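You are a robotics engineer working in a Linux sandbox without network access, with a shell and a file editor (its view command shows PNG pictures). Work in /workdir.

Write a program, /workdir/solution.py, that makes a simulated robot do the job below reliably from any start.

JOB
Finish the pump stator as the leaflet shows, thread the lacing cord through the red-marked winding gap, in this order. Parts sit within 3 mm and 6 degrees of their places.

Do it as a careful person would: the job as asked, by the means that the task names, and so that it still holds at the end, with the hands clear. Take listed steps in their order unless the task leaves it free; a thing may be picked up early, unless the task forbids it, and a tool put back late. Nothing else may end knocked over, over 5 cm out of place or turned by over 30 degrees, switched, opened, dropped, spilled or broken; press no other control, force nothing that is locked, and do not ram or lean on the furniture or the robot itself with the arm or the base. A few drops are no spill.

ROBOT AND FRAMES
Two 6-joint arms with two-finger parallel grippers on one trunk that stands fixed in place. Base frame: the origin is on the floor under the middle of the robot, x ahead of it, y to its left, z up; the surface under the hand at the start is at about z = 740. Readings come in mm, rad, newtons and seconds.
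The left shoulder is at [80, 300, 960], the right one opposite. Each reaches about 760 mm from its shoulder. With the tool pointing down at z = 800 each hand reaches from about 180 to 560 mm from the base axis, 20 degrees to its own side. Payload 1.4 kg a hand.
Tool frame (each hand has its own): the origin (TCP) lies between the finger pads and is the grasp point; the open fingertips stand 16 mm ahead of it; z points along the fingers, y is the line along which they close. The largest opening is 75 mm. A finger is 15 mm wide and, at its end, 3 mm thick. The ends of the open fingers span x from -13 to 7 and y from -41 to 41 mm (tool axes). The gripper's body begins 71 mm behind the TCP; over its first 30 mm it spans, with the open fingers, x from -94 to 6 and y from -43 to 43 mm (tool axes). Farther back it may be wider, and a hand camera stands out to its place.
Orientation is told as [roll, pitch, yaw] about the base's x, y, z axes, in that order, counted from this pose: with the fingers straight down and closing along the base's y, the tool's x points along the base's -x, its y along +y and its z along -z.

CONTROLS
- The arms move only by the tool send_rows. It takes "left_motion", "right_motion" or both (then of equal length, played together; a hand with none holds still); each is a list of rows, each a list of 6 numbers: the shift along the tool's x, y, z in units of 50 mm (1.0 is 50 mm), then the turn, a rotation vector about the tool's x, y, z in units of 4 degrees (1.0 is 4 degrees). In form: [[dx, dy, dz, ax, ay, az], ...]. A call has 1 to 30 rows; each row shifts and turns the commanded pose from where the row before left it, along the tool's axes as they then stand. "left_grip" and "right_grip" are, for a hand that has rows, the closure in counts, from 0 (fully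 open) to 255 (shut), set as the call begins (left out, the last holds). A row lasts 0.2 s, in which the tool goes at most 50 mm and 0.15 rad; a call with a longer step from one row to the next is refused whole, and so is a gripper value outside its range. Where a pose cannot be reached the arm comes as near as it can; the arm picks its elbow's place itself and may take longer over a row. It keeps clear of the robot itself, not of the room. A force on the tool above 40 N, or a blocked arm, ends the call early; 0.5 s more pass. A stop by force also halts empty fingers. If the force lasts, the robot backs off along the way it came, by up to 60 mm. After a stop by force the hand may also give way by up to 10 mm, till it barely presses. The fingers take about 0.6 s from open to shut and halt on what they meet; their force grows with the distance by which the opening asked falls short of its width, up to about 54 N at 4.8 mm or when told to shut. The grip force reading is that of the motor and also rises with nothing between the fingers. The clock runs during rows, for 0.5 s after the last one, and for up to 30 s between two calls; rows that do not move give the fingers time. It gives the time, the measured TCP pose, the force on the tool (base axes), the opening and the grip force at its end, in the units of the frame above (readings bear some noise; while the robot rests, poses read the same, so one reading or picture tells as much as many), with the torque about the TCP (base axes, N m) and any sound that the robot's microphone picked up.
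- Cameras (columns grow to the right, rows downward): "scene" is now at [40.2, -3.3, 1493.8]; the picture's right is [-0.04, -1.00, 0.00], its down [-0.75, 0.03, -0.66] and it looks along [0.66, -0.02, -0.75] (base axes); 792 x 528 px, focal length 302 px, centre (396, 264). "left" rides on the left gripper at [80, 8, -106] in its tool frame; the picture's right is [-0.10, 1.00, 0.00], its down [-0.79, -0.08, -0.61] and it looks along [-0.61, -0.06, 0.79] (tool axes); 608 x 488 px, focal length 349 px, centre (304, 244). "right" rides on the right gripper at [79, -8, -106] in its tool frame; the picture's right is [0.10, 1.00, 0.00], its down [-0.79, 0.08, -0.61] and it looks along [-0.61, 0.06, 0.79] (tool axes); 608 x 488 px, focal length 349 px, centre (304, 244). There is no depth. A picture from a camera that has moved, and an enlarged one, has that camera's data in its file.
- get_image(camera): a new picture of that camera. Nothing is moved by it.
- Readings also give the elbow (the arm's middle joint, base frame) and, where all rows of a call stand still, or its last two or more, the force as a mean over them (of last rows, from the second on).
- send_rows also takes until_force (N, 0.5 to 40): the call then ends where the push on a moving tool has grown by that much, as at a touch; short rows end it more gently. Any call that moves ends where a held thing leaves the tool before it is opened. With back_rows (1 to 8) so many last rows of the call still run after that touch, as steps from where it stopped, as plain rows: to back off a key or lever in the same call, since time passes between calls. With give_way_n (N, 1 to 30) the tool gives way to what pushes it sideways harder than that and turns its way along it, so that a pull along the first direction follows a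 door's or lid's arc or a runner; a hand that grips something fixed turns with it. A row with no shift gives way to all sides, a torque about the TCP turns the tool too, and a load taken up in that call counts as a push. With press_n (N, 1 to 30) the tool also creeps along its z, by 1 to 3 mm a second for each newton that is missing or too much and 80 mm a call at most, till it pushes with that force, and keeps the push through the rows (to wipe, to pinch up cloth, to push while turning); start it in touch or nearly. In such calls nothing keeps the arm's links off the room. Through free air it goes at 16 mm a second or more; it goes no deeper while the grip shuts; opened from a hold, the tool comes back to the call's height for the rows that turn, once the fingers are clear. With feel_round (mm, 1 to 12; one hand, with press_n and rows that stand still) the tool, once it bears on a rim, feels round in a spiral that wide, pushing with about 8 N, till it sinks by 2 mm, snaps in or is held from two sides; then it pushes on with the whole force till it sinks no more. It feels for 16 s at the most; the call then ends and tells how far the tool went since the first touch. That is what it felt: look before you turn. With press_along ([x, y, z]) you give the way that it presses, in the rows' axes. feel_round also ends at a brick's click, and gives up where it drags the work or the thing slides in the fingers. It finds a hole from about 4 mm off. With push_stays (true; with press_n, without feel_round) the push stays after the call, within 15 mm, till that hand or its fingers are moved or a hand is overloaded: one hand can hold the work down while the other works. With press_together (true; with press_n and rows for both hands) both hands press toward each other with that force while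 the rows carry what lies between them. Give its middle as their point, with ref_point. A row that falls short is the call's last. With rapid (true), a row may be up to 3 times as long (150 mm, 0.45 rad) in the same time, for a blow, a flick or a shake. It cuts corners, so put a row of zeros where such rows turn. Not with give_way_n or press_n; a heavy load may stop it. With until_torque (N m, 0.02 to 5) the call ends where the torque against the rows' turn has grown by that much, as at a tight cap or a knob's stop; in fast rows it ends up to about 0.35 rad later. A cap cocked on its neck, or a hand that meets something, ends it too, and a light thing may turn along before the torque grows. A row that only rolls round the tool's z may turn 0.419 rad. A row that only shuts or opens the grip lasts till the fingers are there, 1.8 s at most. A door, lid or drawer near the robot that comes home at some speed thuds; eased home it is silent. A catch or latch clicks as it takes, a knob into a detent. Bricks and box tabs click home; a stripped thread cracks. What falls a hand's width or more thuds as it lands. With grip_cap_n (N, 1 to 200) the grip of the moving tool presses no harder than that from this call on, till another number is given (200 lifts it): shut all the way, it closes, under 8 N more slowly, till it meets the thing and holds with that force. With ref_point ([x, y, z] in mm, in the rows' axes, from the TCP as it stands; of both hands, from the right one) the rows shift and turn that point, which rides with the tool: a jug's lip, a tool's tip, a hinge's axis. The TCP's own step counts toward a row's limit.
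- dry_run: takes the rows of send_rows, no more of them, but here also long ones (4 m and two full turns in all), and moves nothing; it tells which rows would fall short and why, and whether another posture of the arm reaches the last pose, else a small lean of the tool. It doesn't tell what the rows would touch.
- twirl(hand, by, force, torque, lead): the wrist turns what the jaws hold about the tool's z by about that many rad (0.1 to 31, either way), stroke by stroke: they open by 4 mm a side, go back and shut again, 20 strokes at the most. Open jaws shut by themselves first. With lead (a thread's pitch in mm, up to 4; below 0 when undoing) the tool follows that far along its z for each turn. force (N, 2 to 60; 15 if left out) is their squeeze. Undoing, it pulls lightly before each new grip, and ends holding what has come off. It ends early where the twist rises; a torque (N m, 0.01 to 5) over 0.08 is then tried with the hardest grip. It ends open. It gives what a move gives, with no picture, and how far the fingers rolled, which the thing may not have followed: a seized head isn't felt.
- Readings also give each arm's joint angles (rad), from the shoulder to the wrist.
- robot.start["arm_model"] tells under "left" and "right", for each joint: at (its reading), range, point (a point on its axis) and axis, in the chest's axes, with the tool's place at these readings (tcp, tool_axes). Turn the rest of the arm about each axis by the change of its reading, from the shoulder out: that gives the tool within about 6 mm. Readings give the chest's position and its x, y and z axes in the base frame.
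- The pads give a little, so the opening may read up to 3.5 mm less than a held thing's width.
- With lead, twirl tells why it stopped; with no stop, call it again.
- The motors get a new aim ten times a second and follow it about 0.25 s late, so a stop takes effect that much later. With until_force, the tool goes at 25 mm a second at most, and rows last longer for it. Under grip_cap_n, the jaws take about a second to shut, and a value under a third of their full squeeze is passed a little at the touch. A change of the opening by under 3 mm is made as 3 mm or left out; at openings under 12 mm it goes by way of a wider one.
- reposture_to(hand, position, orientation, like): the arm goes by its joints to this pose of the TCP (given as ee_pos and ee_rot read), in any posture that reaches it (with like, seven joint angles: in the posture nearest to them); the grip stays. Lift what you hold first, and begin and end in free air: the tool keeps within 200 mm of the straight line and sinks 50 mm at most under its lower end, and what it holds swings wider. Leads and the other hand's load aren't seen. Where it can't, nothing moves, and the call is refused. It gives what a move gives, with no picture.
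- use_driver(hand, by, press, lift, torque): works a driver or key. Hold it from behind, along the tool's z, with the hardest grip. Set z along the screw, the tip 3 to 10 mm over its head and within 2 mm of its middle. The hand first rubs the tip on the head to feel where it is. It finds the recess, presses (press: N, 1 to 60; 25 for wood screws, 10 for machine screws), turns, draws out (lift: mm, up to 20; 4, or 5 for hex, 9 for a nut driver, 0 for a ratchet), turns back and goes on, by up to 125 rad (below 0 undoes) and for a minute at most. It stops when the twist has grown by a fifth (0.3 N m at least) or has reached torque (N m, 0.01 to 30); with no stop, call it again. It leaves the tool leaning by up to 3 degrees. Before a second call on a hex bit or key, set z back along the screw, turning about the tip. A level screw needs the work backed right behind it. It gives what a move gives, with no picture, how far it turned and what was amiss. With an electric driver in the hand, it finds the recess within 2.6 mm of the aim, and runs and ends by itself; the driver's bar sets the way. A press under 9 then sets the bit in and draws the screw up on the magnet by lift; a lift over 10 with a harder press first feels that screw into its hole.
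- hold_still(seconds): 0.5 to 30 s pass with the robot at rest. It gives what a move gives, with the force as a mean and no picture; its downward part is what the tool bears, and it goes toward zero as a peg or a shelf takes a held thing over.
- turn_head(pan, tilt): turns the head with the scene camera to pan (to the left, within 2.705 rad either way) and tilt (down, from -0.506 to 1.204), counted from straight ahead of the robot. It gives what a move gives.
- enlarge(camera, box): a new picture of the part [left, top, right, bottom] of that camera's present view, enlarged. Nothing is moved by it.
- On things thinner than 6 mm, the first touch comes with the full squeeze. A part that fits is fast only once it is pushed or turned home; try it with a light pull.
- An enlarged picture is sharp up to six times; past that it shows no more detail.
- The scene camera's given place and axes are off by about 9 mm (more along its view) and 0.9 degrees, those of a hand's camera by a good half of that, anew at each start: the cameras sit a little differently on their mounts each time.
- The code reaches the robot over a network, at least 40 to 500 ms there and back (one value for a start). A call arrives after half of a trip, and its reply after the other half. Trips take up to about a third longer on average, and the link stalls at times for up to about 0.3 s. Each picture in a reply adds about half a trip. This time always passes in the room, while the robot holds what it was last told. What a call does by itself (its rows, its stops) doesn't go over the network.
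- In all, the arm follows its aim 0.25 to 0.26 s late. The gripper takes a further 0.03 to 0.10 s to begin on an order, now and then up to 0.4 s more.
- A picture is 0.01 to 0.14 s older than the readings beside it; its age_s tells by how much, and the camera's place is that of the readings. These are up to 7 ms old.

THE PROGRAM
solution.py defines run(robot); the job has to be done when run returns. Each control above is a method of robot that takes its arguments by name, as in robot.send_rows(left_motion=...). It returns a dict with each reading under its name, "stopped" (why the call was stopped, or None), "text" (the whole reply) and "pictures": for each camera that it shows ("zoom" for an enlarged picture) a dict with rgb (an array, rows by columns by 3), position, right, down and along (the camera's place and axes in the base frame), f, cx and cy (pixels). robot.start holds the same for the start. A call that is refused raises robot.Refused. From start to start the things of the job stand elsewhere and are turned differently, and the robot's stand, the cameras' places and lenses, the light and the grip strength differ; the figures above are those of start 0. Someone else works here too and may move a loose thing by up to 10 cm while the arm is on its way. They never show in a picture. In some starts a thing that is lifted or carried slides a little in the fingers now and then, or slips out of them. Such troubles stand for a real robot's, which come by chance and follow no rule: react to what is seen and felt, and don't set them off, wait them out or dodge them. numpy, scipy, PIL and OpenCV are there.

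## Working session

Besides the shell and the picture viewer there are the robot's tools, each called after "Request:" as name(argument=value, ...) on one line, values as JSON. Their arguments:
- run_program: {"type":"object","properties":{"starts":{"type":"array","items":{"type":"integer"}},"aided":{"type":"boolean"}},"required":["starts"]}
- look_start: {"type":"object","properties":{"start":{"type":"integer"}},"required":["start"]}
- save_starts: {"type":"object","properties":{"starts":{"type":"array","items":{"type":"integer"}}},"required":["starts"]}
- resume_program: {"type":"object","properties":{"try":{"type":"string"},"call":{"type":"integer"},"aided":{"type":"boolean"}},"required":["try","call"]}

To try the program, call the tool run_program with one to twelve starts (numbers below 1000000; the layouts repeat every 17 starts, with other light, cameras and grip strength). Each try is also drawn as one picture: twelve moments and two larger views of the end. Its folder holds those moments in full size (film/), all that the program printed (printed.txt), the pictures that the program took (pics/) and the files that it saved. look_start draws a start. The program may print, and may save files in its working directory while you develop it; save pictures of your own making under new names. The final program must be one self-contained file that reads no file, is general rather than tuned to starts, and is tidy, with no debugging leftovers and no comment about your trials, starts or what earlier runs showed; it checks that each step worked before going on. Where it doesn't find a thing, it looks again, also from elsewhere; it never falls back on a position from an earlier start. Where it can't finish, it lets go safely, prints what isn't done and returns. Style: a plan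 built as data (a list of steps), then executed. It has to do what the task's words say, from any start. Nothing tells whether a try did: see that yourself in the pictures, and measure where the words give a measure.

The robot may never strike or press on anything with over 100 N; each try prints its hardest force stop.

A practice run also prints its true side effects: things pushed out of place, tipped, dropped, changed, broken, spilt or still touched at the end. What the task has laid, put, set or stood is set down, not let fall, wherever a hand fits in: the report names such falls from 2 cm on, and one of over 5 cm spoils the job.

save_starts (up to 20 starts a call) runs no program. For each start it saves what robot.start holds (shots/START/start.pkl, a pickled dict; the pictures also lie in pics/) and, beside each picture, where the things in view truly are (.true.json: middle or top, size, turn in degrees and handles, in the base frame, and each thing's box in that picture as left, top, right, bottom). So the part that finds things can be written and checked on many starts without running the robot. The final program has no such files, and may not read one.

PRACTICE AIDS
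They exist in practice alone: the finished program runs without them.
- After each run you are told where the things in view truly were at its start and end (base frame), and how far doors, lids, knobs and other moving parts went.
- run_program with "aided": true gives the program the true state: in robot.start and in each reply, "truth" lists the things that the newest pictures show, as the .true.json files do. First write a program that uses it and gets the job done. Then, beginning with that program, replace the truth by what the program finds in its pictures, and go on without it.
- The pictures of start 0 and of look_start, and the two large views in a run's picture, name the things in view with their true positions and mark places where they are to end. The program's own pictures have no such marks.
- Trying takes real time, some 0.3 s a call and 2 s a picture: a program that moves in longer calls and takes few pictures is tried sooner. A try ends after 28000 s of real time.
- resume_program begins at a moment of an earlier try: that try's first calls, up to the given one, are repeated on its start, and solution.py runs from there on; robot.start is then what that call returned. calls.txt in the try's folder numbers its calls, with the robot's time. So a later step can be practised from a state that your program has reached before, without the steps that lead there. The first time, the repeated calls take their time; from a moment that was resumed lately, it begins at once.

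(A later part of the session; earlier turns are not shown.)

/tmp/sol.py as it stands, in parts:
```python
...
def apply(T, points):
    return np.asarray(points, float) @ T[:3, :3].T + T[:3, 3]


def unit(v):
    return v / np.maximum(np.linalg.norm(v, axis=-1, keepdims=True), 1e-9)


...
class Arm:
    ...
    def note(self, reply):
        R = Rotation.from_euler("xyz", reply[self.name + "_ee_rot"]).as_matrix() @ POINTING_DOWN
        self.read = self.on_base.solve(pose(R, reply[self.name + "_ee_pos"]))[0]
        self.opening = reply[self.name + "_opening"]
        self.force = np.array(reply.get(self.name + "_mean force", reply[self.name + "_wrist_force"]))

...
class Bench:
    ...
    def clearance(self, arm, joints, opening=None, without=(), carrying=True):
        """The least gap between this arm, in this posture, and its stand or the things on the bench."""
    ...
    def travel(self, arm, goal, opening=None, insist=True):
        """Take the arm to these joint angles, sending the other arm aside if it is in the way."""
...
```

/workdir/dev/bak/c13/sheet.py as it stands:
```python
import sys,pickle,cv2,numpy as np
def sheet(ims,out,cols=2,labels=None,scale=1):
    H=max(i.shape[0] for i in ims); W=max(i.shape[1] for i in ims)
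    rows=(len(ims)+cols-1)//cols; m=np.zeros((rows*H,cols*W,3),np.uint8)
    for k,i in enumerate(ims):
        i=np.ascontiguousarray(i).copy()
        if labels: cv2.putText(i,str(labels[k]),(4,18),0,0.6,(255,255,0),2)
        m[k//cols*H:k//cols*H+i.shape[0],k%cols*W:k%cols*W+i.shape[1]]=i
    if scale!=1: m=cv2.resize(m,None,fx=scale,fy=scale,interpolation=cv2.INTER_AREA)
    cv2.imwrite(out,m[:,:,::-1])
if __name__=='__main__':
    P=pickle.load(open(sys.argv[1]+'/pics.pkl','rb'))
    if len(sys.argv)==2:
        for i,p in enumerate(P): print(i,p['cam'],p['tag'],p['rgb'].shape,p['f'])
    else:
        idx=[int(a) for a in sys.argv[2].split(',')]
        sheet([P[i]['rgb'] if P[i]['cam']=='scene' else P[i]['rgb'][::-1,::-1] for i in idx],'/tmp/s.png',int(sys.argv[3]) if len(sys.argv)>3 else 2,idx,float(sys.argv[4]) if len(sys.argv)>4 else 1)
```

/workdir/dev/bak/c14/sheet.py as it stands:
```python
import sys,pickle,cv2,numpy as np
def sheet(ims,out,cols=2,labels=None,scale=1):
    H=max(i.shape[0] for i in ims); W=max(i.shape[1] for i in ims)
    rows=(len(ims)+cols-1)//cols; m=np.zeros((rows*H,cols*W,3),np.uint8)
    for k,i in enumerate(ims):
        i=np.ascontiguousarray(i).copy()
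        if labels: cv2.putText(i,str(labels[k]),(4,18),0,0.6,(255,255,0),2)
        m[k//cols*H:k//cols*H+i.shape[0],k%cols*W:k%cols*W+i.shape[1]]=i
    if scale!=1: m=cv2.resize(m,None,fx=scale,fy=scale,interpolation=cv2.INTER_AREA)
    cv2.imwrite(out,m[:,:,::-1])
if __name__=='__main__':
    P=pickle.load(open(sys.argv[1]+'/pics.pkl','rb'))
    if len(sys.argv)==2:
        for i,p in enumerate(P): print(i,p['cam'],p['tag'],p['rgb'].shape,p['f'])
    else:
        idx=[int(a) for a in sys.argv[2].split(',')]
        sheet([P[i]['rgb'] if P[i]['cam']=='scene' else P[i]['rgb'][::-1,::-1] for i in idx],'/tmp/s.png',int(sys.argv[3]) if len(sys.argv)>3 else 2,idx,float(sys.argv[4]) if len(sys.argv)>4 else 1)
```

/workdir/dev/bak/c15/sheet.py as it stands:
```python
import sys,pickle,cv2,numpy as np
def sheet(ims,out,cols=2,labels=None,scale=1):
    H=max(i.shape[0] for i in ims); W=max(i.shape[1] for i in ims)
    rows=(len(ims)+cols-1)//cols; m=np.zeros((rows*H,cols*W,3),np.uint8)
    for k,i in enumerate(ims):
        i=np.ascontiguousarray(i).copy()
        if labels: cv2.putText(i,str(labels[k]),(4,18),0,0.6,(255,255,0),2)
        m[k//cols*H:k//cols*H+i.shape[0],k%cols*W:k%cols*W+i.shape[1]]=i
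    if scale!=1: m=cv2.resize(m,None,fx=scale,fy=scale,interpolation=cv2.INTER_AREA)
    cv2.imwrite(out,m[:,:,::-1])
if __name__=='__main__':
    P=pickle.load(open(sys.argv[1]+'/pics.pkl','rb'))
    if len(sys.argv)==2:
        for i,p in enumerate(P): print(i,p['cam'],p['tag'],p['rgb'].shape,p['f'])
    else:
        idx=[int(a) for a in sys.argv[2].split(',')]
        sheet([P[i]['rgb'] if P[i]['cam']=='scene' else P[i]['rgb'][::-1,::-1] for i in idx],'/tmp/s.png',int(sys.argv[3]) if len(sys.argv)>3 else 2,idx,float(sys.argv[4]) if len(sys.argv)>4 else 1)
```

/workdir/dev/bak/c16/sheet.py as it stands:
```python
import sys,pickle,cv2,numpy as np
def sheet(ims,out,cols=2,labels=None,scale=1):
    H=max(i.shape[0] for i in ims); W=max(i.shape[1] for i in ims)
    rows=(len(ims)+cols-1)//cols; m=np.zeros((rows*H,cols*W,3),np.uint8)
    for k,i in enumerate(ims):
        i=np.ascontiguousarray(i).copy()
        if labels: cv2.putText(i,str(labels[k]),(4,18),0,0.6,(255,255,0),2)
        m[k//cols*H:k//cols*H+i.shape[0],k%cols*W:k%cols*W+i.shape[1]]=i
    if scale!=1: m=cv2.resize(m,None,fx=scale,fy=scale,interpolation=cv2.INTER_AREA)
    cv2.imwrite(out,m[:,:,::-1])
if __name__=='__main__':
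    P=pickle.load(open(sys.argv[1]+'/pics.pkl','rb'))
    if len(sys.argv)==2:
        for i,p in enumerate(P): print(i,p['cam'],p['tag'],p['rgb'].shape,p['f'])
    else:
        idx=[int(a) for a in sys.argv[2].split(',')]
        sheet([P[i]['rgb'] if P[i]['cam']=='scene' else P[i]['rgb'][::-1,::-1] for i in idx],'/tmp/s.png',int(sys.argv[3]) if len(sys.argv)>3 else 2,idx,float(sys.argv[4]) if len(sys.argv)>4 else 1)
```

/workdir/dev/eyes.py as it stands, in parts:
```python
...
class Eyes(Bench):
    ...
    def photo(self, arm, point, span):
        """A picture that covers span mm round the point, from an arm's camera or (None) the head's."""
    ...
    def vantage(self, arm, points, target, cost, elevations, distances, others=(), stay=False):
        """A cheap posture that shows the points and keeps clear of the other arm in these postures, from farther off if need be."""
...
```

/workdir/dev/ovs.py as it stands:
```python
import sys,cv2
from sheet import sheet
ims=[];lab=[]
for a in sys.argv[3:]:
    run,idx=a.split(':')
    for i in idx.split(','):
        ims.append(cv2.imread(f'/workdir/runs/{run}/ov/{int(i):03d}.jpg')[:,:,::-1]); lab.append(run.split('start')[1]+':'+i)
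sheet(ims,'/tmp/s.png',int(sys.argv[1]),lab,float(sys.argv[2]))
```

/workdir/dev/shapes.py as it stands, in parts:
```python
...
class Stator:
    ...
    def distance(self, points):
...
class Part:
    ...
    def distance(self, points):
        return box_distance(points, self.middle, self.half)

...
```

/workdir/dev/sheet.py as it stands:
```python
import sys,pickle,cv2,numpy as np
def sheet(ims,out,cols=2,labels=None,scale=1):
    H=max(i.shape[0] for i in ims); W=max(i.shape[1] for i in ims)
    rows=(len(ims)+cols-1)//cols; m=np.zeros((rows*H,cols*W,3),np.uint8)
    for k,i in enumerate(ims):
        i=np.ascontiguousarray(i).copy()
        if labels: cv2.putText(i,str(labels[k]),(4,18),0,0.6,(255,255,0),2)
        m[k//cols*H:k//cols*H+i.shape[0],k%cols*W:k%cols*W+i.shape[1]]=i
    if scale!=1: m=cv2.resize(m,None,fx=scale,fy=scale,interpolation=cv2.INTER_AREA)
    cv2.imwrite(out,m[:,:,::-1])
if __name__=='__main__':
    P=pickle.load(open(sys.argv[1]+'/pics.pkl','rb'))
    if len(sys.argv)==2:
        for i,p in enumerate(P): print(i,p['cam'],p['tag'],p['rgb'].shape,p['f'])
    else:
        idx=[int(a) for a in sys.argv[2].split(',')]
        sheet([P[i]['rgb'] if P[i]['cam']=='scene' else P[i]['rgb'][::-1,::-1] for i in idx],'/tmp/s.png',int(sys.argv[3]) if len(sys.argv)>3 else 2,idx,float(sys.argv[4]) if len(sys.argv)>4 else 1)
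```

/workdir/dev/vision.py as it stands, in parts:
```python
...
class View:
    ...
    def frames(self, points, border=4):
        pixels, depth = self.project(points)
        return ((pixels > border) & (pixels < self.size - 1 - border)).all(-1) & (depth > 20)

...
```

```bash
cd /workdir; grep -E "study|TRUTH|Error|Lost" runs/061_start101/log.txt | grep -v "(0, 0.0, 0.0" | cut -c1-260 | head -30
```

```text
   16 c139 t367 study [(0, (0.46), (0.51), ([-193.2, -176.8,  -92.8]), ([ 1.  , -0.01,  0.02])), (0, (0.42), (0.44), ([-198.1, -181. ,  -87.1]), ([ 0.02, -1.  ,  0.01])), (0, (0.5), (0.57), ([-193.1, -176.8,  -92.8]), ([-1.  ,  0.01,  0.02])), (0, (0.37), (0.4
   25 c141 t380 study [((1.0), (0.76), (0.87), ([-197.9, -183.2,  -93.8]), ([-1.  , -0.03, -0.02])), ((0.91), (0.68), (0.77), ([-197.9, -183.2,  -93.8]), ([ 1.  ,  0.03, -0.02])), ((0.76), (0.41), (0.42), ([-198.7, -179.5,  -90.7]), ([ 0.01,  1.  , -0.02])), (
   25 c141 t380 TRUTH lacing bodkin [-194. -180.  -94.] t180 y21 
   40 c145 t394 study [(0, (0.3), (0.29), ([-193. , -178.1,  -90.1]), ([1.  , 0.01, 0.02])), (0, (0.34), (0.46), ([-191.5, -179. ,  -85.8]), ([-0.02, -1.  ,  0.01])), (0, (0.36), (0.38), ([-192.8, -178.2,  -89. ]), ([-1.  , -0.  ,  0.03])), (0, (0.34), (0.46),
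   48 c147 t405 study [((0.91), (0.61), (0.72), ([-196.5, -179.4,  -91. ]), ([-1.  ,  0.01, -0.01])), ((0.83), (0.55), (0.65), ([-196.5, -179.4,  -91. ]), ([ 1.  , -0.01, -0.01])), ((0.78), (0.46), (0.49), ([-195.1, -178.9,  -90.7]), ([ 0.03, -1.  , -0.01])), 
   48 c147 t405 TRUTH lacing bodkin [-194. -180.  -94.] t180 y21 
   63 c151 t419 study [(0, (0.3), (0.31), ([-194. , -178.2,  -88.9]), ([1.  , 0.01, 0.03])), (0, (0.41), (0.47), ([-191.4, -178.7,  -84.6]), ([-0.03, -1.  ,  0.01])), (0, (0.35), (0.38), ([-194.2, -178.3,  -88.7]), ([-1.  , -0.01,  0.03])), (0, (0.41), (0.47),
    part.T = self.study(type(part)(T), camera, np.hypot(*(apply(T, part.middle) - part.centre)[:2]) > 60)
  File "/workdir/dev/hands.py", line 262, in study
```

```bash
cd /workdir; tail -32 runs/061_start101/log.txt | cut -c1-900 | sed 's/(0, (/\n(0, (/g'
```

```text
   31 c143 t388 route [0, 1] 3.15 14 25 
   34 c145 t394 rests 0.00 0 [0. 0. 0. 0. 0. 0.] [ov7]
   40 c145 t394 study [
(0, (0.3), (0.29), ([-193. , -178.1,  -90.1]), ([1.  , 0.01, 0.02])), 
(0, (0.34), (0.46), ([-191.5, -179. ,  -85.8]), ([-0.02, -1.  ,  0.01])), 
(0, (0.36), (0.38), ([-192.8, -178.2,  -89. ]), ([-1.  , -0.  ,  0.03])), 
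(0, (0.34), (0.46), ([-191.5, -179. ,  -85.8]), ([0.02, 1.  , 0.01])), 
(0, (0.54), (0.61), ([-197.6, -179.4,  -92.9]), ([ 1.  , -0.01, -0.01])), 
(0, (0.49), (0.59), ([-194.6, -180.8,  -83.5]), ([ 0.03, -1.  , -0.01])), 
(0, (0.62), (0.7), ([-197.6, -179.4,  -92.9]), ([-1.  ,  0.01, -0.01])), 
(0, (0.49), (0.59), ([-194.6, -180.8,  -83.5]), ([-0.03,  1.  , -0.01]))] [ov8]
   41 c145 t394 vantage right 1.00 1 [-66.27 142.09 127.03] 
   41 c145 t394 route [0, 1] 2.33 14 25 
   46 c147 t405 rests 0.81 70 [-3.57 -1.04 -0.86 -0.18 -0.03 -0.03] [ov9]
   48 c147 t405 study [((0.91), (0.61), (0.72), ([-196.5, -179.4,  -91. ]), ([-1.  ,  0.01, -0.01])), ((0.83), (0.55), (0.65), ([-196.5, -179.4,  -91. ]), ([ 1.  , -0.01, -0.01])), ((0.78), (0.46), (0.49), ([-195.1, -178.9,  -90.7]), ([ 0.03, -1.  , -0.01])), ((0.78), (0.42), (0.45), ([-195.1, -178.8,  -90.7]), ([-0.03,  1.  , -0.01]))] [ov10]
   48 c147 t405 TRUTH lacing bodkin [-194. -180.  -94.] t180 y21 
   49 c147 t405 route [0, 1] 5.18 14 25 
   54 c149 t413 lying lacing bodkin [((0.26), (0.53), ([-191., -179.,  -89.]), ([-0.93, -0.36, -0.  ])), ((0.22), (0.49), ([-192., -179.,  -89.]), ([-0.93, -0.36,  0.  ])), ((0.18), (0.41), ([-193., -180.,  -89.]), ([-0.95, -0.32,  0.  ])), ((0.15), (0.39), ([-194., -179.,  -89.]), ([-0.93, -0.37, -0.  ]))] [ov11]
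   54 c149 t413 vantage right 1.00 1 [ 22.02 -54.28 222.76] 
   54 c149 t413 route [0, 1] 3.23 14 25 
   57 c151 t419 rests 0.00 0 [0. 0. 0. 0. 0. 0.] [ov12]
   63 c151 t419 study [
(0, (0.3), (0.31), ([-194. , -178.2,  -88.9]), ([1.  , 0.01, 0.03])), 
(0, (0.41), (0.47), ([-191.4, -178.7,  -84.6]), ([-0.03, -1.  ,  0.01])), 
(0, (0.35), (0.38), ([-194.2, -178.3,  -88.7]), ([-1.  , -0.01,  0.03])), 
(0, (0.41), (0.47), ([-191.4, -178.7,  -84.6]), ([0.03, 1.  , 0.01])), 
(0, (0.51), (0.57), ([-198.3, -179.2,  -92.7]), ([ 1.  , -0.01, -0.01])), 
(0, (0.48), (0.58), ([-195. , -180.4,  -83.4]), ([ 0.03, -1.  , -0.01])), 
(0, (0.59), (0.7), ([-198.4, -179.3,  -92.4]), ([-1.  ,  0.01, -0.01])), 
(0, (0.48), (0.58), ([-195. , -180.4,  -83.4]), ([-0.03,  1.  , -0.01]))] [ov13]
   63 c151 t419 vantage right 1.00 1 [  80.46 -190.64   97.52] 
   64 c151 t419 route [0, 18, 1] 2.10 14 25 
   69 c152 t430 STOPPED stopped in row 19 (right hand): the arm was blocked (forearm on something outside); the commanded pose is now the measured one 
   69 c152 t430 Traceback (most recent call last):
  File "/workdir/dev/drive.py", line 27, in run
    if 'after' in conf: exec(conf['after'])
                        ~~~~^^^^^^^^^^^^^^^
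  File "<string>", line 2, in <module>
  File "/workdir/dev/hands.py", line 277, in find
    part.T = self.study(type(part)(T), camera, np.hypot(*(apply(T, part.middle) - part.centre)[:2]) > 60)
             ~~~~~~~~~~^^^^^^^^^^^^^^^^^^^^^^^^^^^^^^^^^^^^^^^^^^^^^^^^^^^^^^^^^^^^^^^^^^^^^^^^^^^^^^^^^^
  File "/workdir/dev/hands.py", line 262, in study
    self.travel(arm, self.vantage(arm, self.exposed(part), part, cost, elevations, (170, 240)))
    ~~~~~~~~~~~^^^^^^^^^^^^^^^^^^^^^^^^^^^^^^^^^^^^^^^^^^^^^^^^^^^^^^^^^^^^^^^^^^^^^^^^^^^^^^^^
  File "/workdir/dev/bench.py", line 140, in travel
    raise Trouble(f"the {arm.name} arm was stopped: {arm.stopped}")
arm.Trouble: the right arm was stopped: stopped in row 19 (right hand): the arm was blocked (forearm on something outside); the commanded pose is now the measured one
 
```

View /workdir/runs/061_start101/film.png

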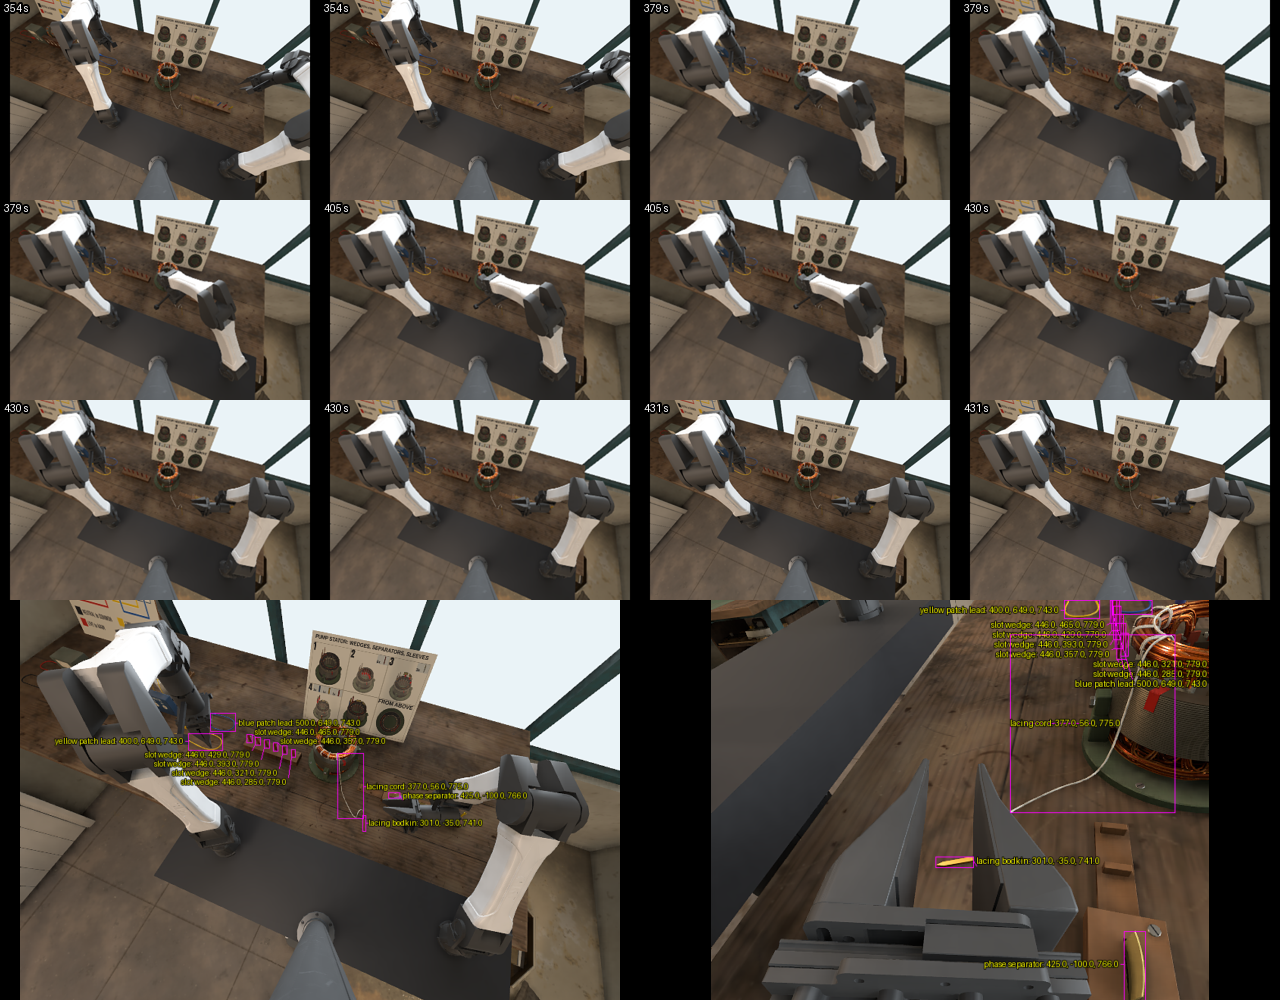

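```bash
cd /workdir/dev; cat bench.py body.py
```

```text
from arm import *

# ---------------------------------------------------------------- the bench: what stands where, and ways round it


class Bench:
    """Everything is told in the stator's frame. The room behind and to the left of the corner LEAFLET is kept clear."""

    LEAFLET = (125.0, -300.0)
    PARKED = np.radians([35, 5, 88, 87, 0, 0])
    DETOURS = ((50, 0), (25, 50), (110, 20), (70, 110), (190, 50), (0, 70), (150, 160))

    def __init__(self, robot):
        self.robot = robot
        self.arms = [Arm(robot, "left"), Arm(robot, "right")]
        self.arms[0].partner, self.arms[1].partner = self.arms[::-1]
        self.calibration = Calibration(self.arms)
        self.stator = Stator()
        self.parts, self.racks = [], {}
        self.chance = np.random.default_rng(0)

    def parked(self, arm):
        return self.PARKED * (arm.gripper.side, 1, 1, 1, 1, 1)

    @property
    def boxes(self):
        """The middles and half sizes of the boxes that make up the racks."""
        return [box for rack in self.racks.values() for box in rack]

    @property
    def holder(self):
        return next((arm for arm in self.arms if arm.held), None)

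    def nearest(self, point):
        return min(self.arms, key=lambda arm: np.linalg.norm(arm.linkage.root[:3, 3] - point))

    def standing(self, without=()):
        away = [*without, *(arm.held for arm in self.arms)]
        return [part for part in self.parts if part not in away and not part.lost]

    def gap(self, balls, without=()):
        """From these balls to the nearest thing on the bench, as far as that is under 30 mm."""
        points, radii = balls[:, :3], balls[:, 3]
        from_leaflet = np.maximum(self.LEAFLET[0] - points[:, 0], self.LEAFLET[1] - points[:, 1])
        gap = min(30, (np.minimum(points[:, 2] - BENCH, from_leaflet) - radii).min())
        things = [(self.stator.distance, HERE, np.zeros(3), (97, 97, 95))] if self.stator not in without else []
        things += [(part.distance, part.T, part.middle, part.half + 2) for part in self.standing(without)]
        things += [(None, HERE, *box) for box in self.boxes]
        for measure, T, middle, half in things:
            near = (np.abs(points - apply(T, middle)) - np.abs(T[:3, :3]) @ half).max(1) < gap + radii
            if near.any():
                local = apply(inv(T), points[near])
                gap = min(gap, ((measure(local) if measure else box_distance(local, middle, half)) - radii[near]).min())
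        return gap

    def clearance(self, arm, joints, opening=None, without=(), carrying=True):
        """The least gap between this arm, in this posture, and its stand or the things on the bench."""
        opening = arm.opening if opening is None else opening
        T, balls = arm.balls(joints, opening, carrying)
        gap = min(self.gap(balls, without), arm.linkage.gap(balls))
        if arm.held and carrying:
            gap = min(gap, arm.held.CORD - np.linalg.norm(apply(T @ arm.in_hand, Z * arm.held.LENGTH) - Stator.KNOT))
        spots = np.vstack([self.stator.spots] + [apply(part.T, part.spots) for part in self.standing(without)
                                                 if np.linalg.norm(part.centre - T[:3, 3]) < 200])
        return min(gap, arm.gripper.distance(apply(inv(T), spots), opening).min() - 1.5)

    def elbow_room(self, arm, joints, others=None, openings=None):
        """The least gap between the two arms."""
        other = arm.partner
        sides = list(zip((arm, other), (joints, other.joints if others is None else others),
                         openings or (arm.opening, other.opening)))
        gaps = []
        for first, second in (sides, sides[::-1]):
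            balls = first[0].balls(*first[1:], carrying=openings is None)[1]
            gaps.append((second[0].distance(balls[:, :3], *second[1:]) - balls[:, 3]).min())
        return min(gaps)

    def route(self, arm, goal):
        """A short clear way by the joints from where the arm is told to be to the goal, or None."""
        start = arm.told + arm.offsets
        gap = min(14, 0.7 * min(self.clearance(arm, start), self.clearance(arm, goal)) - 0.5)
        room = min(25, 0.7 * min(self.elbow_room(arm, start), self.elbow_room(arm, goal)) - 0.5)
        tools = [shift(Z * lift) @ arm.linkage.tool(end) @ shift(-Z * back) for end in (start, goal) for lift, back in self.DETOURS]
        tools = np.array(tools + [nudged(T, self.chance.normal(0, spread(35, 20))) for T in tools * 8])
        stops = np.vstack([start, goal, self.parked(arm), arm.joints_for(tools)[arm.spare(tools) > 2]])
        lengths = np.abs((stops[:, None] - stops) * (3, 3, 2, 1, 1, 0.5)).max(-1) + 0.3

        def free(joints):
            return self.clearance(arm, joints) > gap and self.elbow_room(arm, joints) > room

        queue, done = [(lengths[0, 1], 0, [0])], set()
        for _ in range(1500):
            while queue and queue[0][2][-1] in done:
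                heapq.heappop(queue)
            if not queue:
                break
            _, length, way = heapq.heappop(queue)
            if way[1:] and not free(stops[way[-1]]):
                done.add(way[-1])
            elif not way[1:] or all(map(free, self.chance.permutation(arm.swing(*stops[way[-2:]], 12)))):
                if way[-1] == 1:
                    log("route", way, _, gap, room)
                    return [joints for a, b in zip(stops[way], stops[way[1:]]) for joints in arm.swing(a, b) + [b]][:-1]
                done.add(way[-1])
                for k, step in enumerate(lengths[way[-1]]):
                    heapq.heappush(queue, (length + step + (k != 1) * 1.5 * lengths[k, 1], length + step, way + [k]))
        return None

    def park(self, arm):
        self.travel(arm, self.parked(arm))

    def withdraw(self, arm):
        """Take a hand away from whatever it is near, by the roomiest straight way."""
        if self.clearance(arm, arm.joints) > 15 and self.elbow_room(arm, arm.joints) > 25:
            return
        back, outward = -arm.tool[:3, 2], unit(arm.tool[:3, 3] * (1, 1, 0))

        def room(way):
            tools = np.array([shift(way * distance) @ arm.tool for distance in range(5, 56, 10)])
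            gaps = [min(self.clearance(arm, joints), self.elbow_room(arm, joints), 8) for joints in arm.joints_for(tools)]
            return sum(gaps) + min(arm.spare(tools).min(), 0)

        way = max((Z, back, unit(Z + back), outward, unit(Z - outward)), key=room)
        arm.glide(shift(way * 55) @ arm.tool, 6)

    def travel(self, arm, goal, opening=None, insist=True):
        """Take the arm to these joint angles, sending the other arm aside if it is in the way."""
        other = arm.partner
        if opening is None and np.abs(arm.told + arm.offsets - goal).max() < 0.01:
            return
        movable = insist and not other.held and np.abs(other.joints - self.parked(other)).max() > 0.1
        path = None if movable and self.elbow_room(arm, goal) < 70 else self.route(arm, goal)
        if path is None and movable:
            self.travel(other, self.parked(other), insist=False)
            path = self.route(arm, goal)
        if path is None:
            raise Unreachable(f"no clear way for the {arm.name} arm")
        arm.untrim()
        if not arm.follow(path + [goal] * 4, opening):
            raise Trouble(f"the {arm.name} arm was stopped: {arm.stopped}")
from shapes import *

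# ---------------------------------------------------------------- the arm's build


class Linkage:
    """Joints: swing, shoulder, elbow, wrist pitch, wrist side, roll; all zero stands straight up."""

    LINKS = ((0, 0, 0), (20.0, 0, 0), (0, 0, 264.0), (0, 0, 252.2), (0, 0, 73.8), (0, 0, 0))
    AXES = (Z, Y, Y, Y, X, Z)
    TOOL = (43.5, 0, 166.7)
    LOW = np.array([-2.5, -1.5, 0.0, -1.29, -1.53, -2.05])
    HIGH = np.array([2.5, 2.05, 2.8, 1.77, 1.53, 2.05])
    TRUNK = 70.0
    FOOT, STAND = ((0, 0, -110), (0, 0, 5), 64), ((0, 0, -250), (106, 800, 149))

    def __init__(self, root):
        self.root = root

    def frames(self, joints):
        T, frames = self.root, []
        for link, axis, angle in zip(self.LINKS, self.AXES, joints):
            T = T @ pose(rot(axis * angle), link)
            frames.append(T)
        return frames + [T @ shift(self.TOOL)]

    def tool(self, joints):
        return self.frames(joints)[-1]

    def solve(self, T):
        """The joint angles for tool poses, and how many mm the wrist could go farther out or nearer to the trunk."""
        upper, fore, last = (link[2] for link in self.LINKS[2:5])
        T = inv(self.root) @ T
        x, y, z = (T[..., :3, :] @ np.r_[np.negative(self.TOOL), 1]).T
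        swing = np.arctan2(y, x)
        north, west, upward = (T[..., k, :3].T for k in range(3))
        forward, sideways = north * np.cos(swing) + west * np.sin(swing), west * np.cos(swing) - north * np.sin(swing)
        pitch = np.pi - np.arctan2(forward[2], -upward[2])
        side, roll = -np.arcsin(np.clip(sideways[2], -1, 1)), np.arctan2(sideways[0], sideways[1])
        ahead, up = np.hypot(x, y) - self.LINKS[1][0] - last * np.sin(pitch), z - last * np.cos(pitch)
        span = np.hypot(ahead, up)
        elbow = np.arccos(np.clip((span ** 2 - upper ** 2 - fore ** 2) / (2 * upper * fore), -1, 1))
        shoulder = np.arctan2(ahead, up) - np.arctan2(fore * np.sin(elbow), upper + fore * np.cos(elbow))
        reach = np.minimum(upper + fore - span, np.minimum(x, x - last * np.sin(pitch) * np.cos(swing)) - self.TRUNK)
        return np.stack([swing, shoulder, elbow, pitch - shoulder - elbow, side, roll], -1), reach

    def spare(self, T, offsets=0.0):
        """What is left to the nearest limit, counting a degree of a joint as 2 mm of reach."""
        joints, reach = self.solve(T)
        below, above = joints - offsets - self.LOW, self.HIGH - joints + offsets
        return np.minimum(reach, 2 * np.degrees(np.minimum(np.delete(below, 2, -1).min(-1), above.min(-1))))

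    def gap(self, balls):
        """From these balls to the arm's foot or the stand that it is on."""
        points = apply(inv(self.root), balls[:, :3])
        return (np.minimum(rod_distance(points, *self.FOOT), box_distance(points, *self.STAND)) - balls[:, 3]).min()


class Gripper:
    """The hand's shape in its tool frame."""

    FRONT, TIP, ROOT = 7.0, 16.0, -71.0
    BACK = ((-71, -47, -35, -19, -1, 16), (-88, -88, -64, -42, -24, -4.2))
    THICK = ((-71, -45, -40, -10.2, 16), (22, 22, 20.4, 7.9, 3.3))
    BODY = ((-44, 0, -79), (50, 43, 8))
    SHUT_TIP = level_ring((5.6, 3.3), 16) + X * 1.4
    MOTOR = ((-43.5, 0, -110), (-43.5, 0, -175), 31)

    def __init__(self, side):
        self.side = side
        self.camera = np.array([90, 8 * side, -120.0])
        self.stick = (self.camera * (0, 1, 1) - X * 15, self.camera, 6)
        self.stored = {}

    def balls(self, opening):
        """Rows of centre and radius that cover its surface."""
        opening = round(opening)
        if opening not in self.stored:
            skin = []
            for z in np.r_[np.arange(self.TIP, -14, -2.0), np.arange(-14, self.ROOT, -3.0)]:
                back, thick = np.interp(z, *self.BACK), np.interp(z, *self.THICK)
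                rim = [line((self.FRONT, 0, z), (self.FRONT, thick, z), 3),
                       line((self.FRONT, thick, z), (back, thick, z), 3 if z > -14 else 9),
                       line((back, thick, z), (back, 0, z), 4)]
                skin += [(np.vstack(rim) + Y * opening / 2) * (1, side, 1) for side in (-1, 1)]
            middle, half = np.array(self.BODY)
            corners = [middle + half * (x, y, 1) for x, y in ((1, 1), (1, -1), (-1, -1), (-1, 1), (1, 1))]
            skin += [line(a, b, 4) - Z * drop for a, b in zip(corners, corners[1:]) for drop in (0, 8, 16)]
            skin = np.vstack(skin)
            rods = [(line(a, b, radius / 2), radius) for a, b, radius in (self.MOTOR, self.stick)]
            rods.append((self.camera[None], 16))
            self.stored[opening] = np.vstack([np.c_[skin, np.zeros(len(skin))]]
                                             + [np.c_[spots, np.full(len(spots), r)] for spots, r in rods])
        return self.stored[opening]

    def distance(self, points, opening):
        x, y, z = points.T
        beside = np.abs(y) - opening / 2
        finger = np.max([x - self.FRONT, (np.interp(z, *self.BACK) - x) * 0.65, -beside,
                         (beside - np.interp(z, *self.THICK)) * 0.92, z - self.TIP, self.ROOT - z], 0)
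        return np.min([finger, box_distance(points, *self.BODY), rod_distance(points, *self.MOTOR),
                       rod_distance(points, *self.stick), np.linalg.norm(points - self.camera, axis=1) - 16], 0)


class Fingers:
    """The fingers' outline as their own camera sees it."""

    OUTER = ((7, 3.3, 16), (7, 7.86, -10.15), (7, 20.36, -40))
    INNER = ((7, 0, 16), (-4.15, 0, 16), (-24, 1.26, -1), (-42, 2.89, -19))

    def __init__(self, opening):
        rows = []
        for side in (-1, 1):
            for chain, outward in ((self.OUTER, Y * side), (self.INNER, Z - X / 2)):
                corners = (np.array(chain) + Y * opening / 2) * (1, side, 1)
                rows += [edge(a + unit(b - a), b - unit(b - a), outward, EITHER, 1.2)
                         for a, b in zip(corners, corners[1:])]
        self.rows = np.vstack(rows)

    def edges(self, eye):
        return self.rows
```

```bash
cd /workdir/dev; ls ../runs/061_start101 ../runs/061_start101/pics | tail -22; tail -3 ../runs/061_start101/calls.txt; cat $(ls ../runs/061_start101/pics/*right.json | tail -1)
```

```text
printed.txt
solution.py

../runs/061_start101/pics:
165_zoom.json
165_zoom.png
168_zoom.json
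168_zoom.png
170_zoom.json
170_zoom.png
173_zoom.json
173_zoom.png
175_zoom.json
175_zoom.png
177_zoom.json
177_zoom.png
180_zoom.json
180_zoom.png
182_zoom.json
182_zoom.png
184_zoom.json
184_zoom.png
150 418.8 s send_rows
151 419.1 s enlarge
152 430.5 s send_rowsls: cannot access '../runs/061_start101/pics/*right.json': No such file or directory
```

```bash
cd /workdir/dev; cat > probe.py <<'E'
for a in job.arms: a.note(robot.start); a.told=a.read.copy()
a=job.arms[1]
fr=a.linkage.frames(a.joints)
log('joints',np.degrees(a.joints).round(1).tolist(), 'clear', job.clearance(a,a.joints))
for k in range(7): log(k,fr[k][:3,3])
for p in job.parts:
    if isinstance(p,Sleeve):
        top=apply(p.T,Z*45)
        log(p.NAME,top,'dist',a.distance(top[None],a.joints,a.opening),[apply(inv(fr[k]),top) for k in (2,3,4,6)])
log('head',view=job.photo(None,fr[3][:3,3],350))
l=job.arms[0]
for el in ((15,30),(30,50)):
    job.travel(l,job.vantage(l,np.array([[-100,-330,-20.]]),None,lambda s,p:-s@unit(np.array([0.8,-0.6,0])),el,(250,340),[a.joints]),insist=False)
    log('side',view=job.photo(l,fr[3][:3,3],350))
E
cat > drive.json <<'E'
{"all":{"limit":9000,"skip":[5,6,7,8,9,10,11,12,13,14,15,16]},
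"101":{"resume":["058_start101",134],"stop":18,"after":"exec(open('/workdir/dev/probe.py').read(),{**globals(),'job':job,'robot':robot})"}}
E
```

```text
(no output)
```

Request:
resume_program(try="061_start101", call=152)

```text
start 101: the program ran to its end; ended at 449 s after 6 calls; force stops 0; side effects: ws sleeve blue is still touched; picture: runs/062_start101/film.png
truly, at the start (base frame, mm): slot wedge middle [446.0, 465.0, 779.0], turned -90.0 degrees; slot wedge middle [446.0, 429.0, 779.0], turned -90.0 degrees; slot wedge middle [446.0, 393.0, 779.0], turned -90.0 degrees; slot wedge middle [446.0, 357.0, 779.0], turned -90.0 degrees; slot wedge middle [446.0, 321.0, 779.0], turned -90.0 degrees; slot wedge middle [446.0, 285.0, 779.0], turned -90.0 degrees; phase separator middle [425.0, -100.0, 766.0], turned -90.0 degrees; phase separator middle [425.0, -148.0, 766.0], turned -90.0 degrees; phase separator middle [425.0, -196.0, 766.0], turned -90.0 degrees; red lead sleeve middle [425.0, -282.0, 782.0], turned -90.0 degrees; yellow lead sleeve middle [425.0, -319.0, 782.0], turned -90.0 degrees; blue lead sleeve middle [425.0, -245.0, 782.0], turned -90.0 degrees; lacing cord middle [406.0, 47.0, 772.0]; red-marked winding gap top [454.0, 104.0, 843.0], turned -45.0 degrees; lacing bodkin middle [443.0, -6.0, 742.0], turned -90.0 degrees; pump stator leaflet middle [758.0, 133.0, 873.0], turned -85.0 degrees
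truly, at the end (base frame, mm): slot wedge middle [446.0, 465.0, 779.0], turned -90.0 degrees; slot wedge middle [446.0, 429.0, 779.0], turned -90.0 degrees; slot wedge middle [446.0, 393.0, 779.0], turned -90.0 degrees; slot wedge middle [446.0, 357.0, 779.0], turned -90.0 degrees; slot wedge middle [446.0, 321.0, 779.0], turned -90.0 degrees; slot wedge middle [446.0, 285.0, 779.0], turned -90.0 degrees; phase separator middle [425.0, -100.0, 766.0], turned -90.0 degrees; lacing cord middle [377.0, 56.0, 775.0]; red-marked winding gap top [454.0, 104.0, 843.0], turned -45.0 degrees; lacing bodkin middle [301.0, -35.0, 741.0], turned 21.0 degrees
```

```bash
cd /workdir; cat runs/062_start101/log.txt | cut -c1-260 | head -40; cd dev; ./py ovs.py 3 0.9 062_start101:$(ls ../runs/062_start101/ov/*.jpg | sed 's/.*\/0*\([0-9]*\).jpg/\1/' | paste -sd,)
```

```text
   36 c0 t0 wall clock 1799042582.75 
   36 c134 t0 joints [11.6, 48.4, 98.4, 66.9, -79.1, 71.0] clear 30 
   36 c134 t0 0 [-443.31 -444.82  126.63] 
   36 c134 t0 1 [-423.65 -441.2   126.63] 
   36 c134 t0 2 [-229.47 -405.45  301.88] 
   36 c134 t0 3 [ -93.53 -380.42   90.93] 
   36 c134 t0 4 [-133.77 -387.83   29.51] 
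   36 c134 t0 5 [-133.77 -387.83   29.51] 
   36 c134 t0 6 [-171.58 -220.44   44.71] 
   36 c134 t0 blue sleeve [ -67.55 -390.47  -30.04] dist [37.09] [([ 46.45, -14.59, 366.38]), ([-86.81, -14.59,  87.51]), ([-86.81, -16.23, -11.73]), ([ -87.09,   76.81, -178.43])] 
   36 c134 t0 yellow sleeve [ -67.55 -464.59  -30.08] dist [65.6] [([ 57.7 , -87.49, 359.07]), ([-75.67, -87.49,  94.99]), ([-75.67, -37.37, -81.9 ]), ([-103.45,   59.4 , -248.6 ])] 
   36 c134 t0 red sleeve [ -67.48 -427.57  -30.07] dist [45.29] [([ 52.02, -51.09, 362.76]), ([-81.3 , -51.09,  91.22]), ([-81.3 , -26.78, -46.87]), ([ -95.27,   68.16, -213.57])] 
   37 c135 t0 head [ov1]
   38 c135 t0 vantage left 1.00 1 [102.81 287.49 134.34] 
   39 c135 t0 route [0, 5, 1] 3.92 14 25 
   45 c137 t439 side [ov2]
   47 c137 t439 vantage left 0.00 41 [-308.59  191.71  211.91] 
   47 c137 t439 route [0, 37, 1] 3.30 14 25 
   53 c139 t448 side [ov3]
   53 c140 t448 end [ov4]
   53 c140 t448 TRUTH  
```

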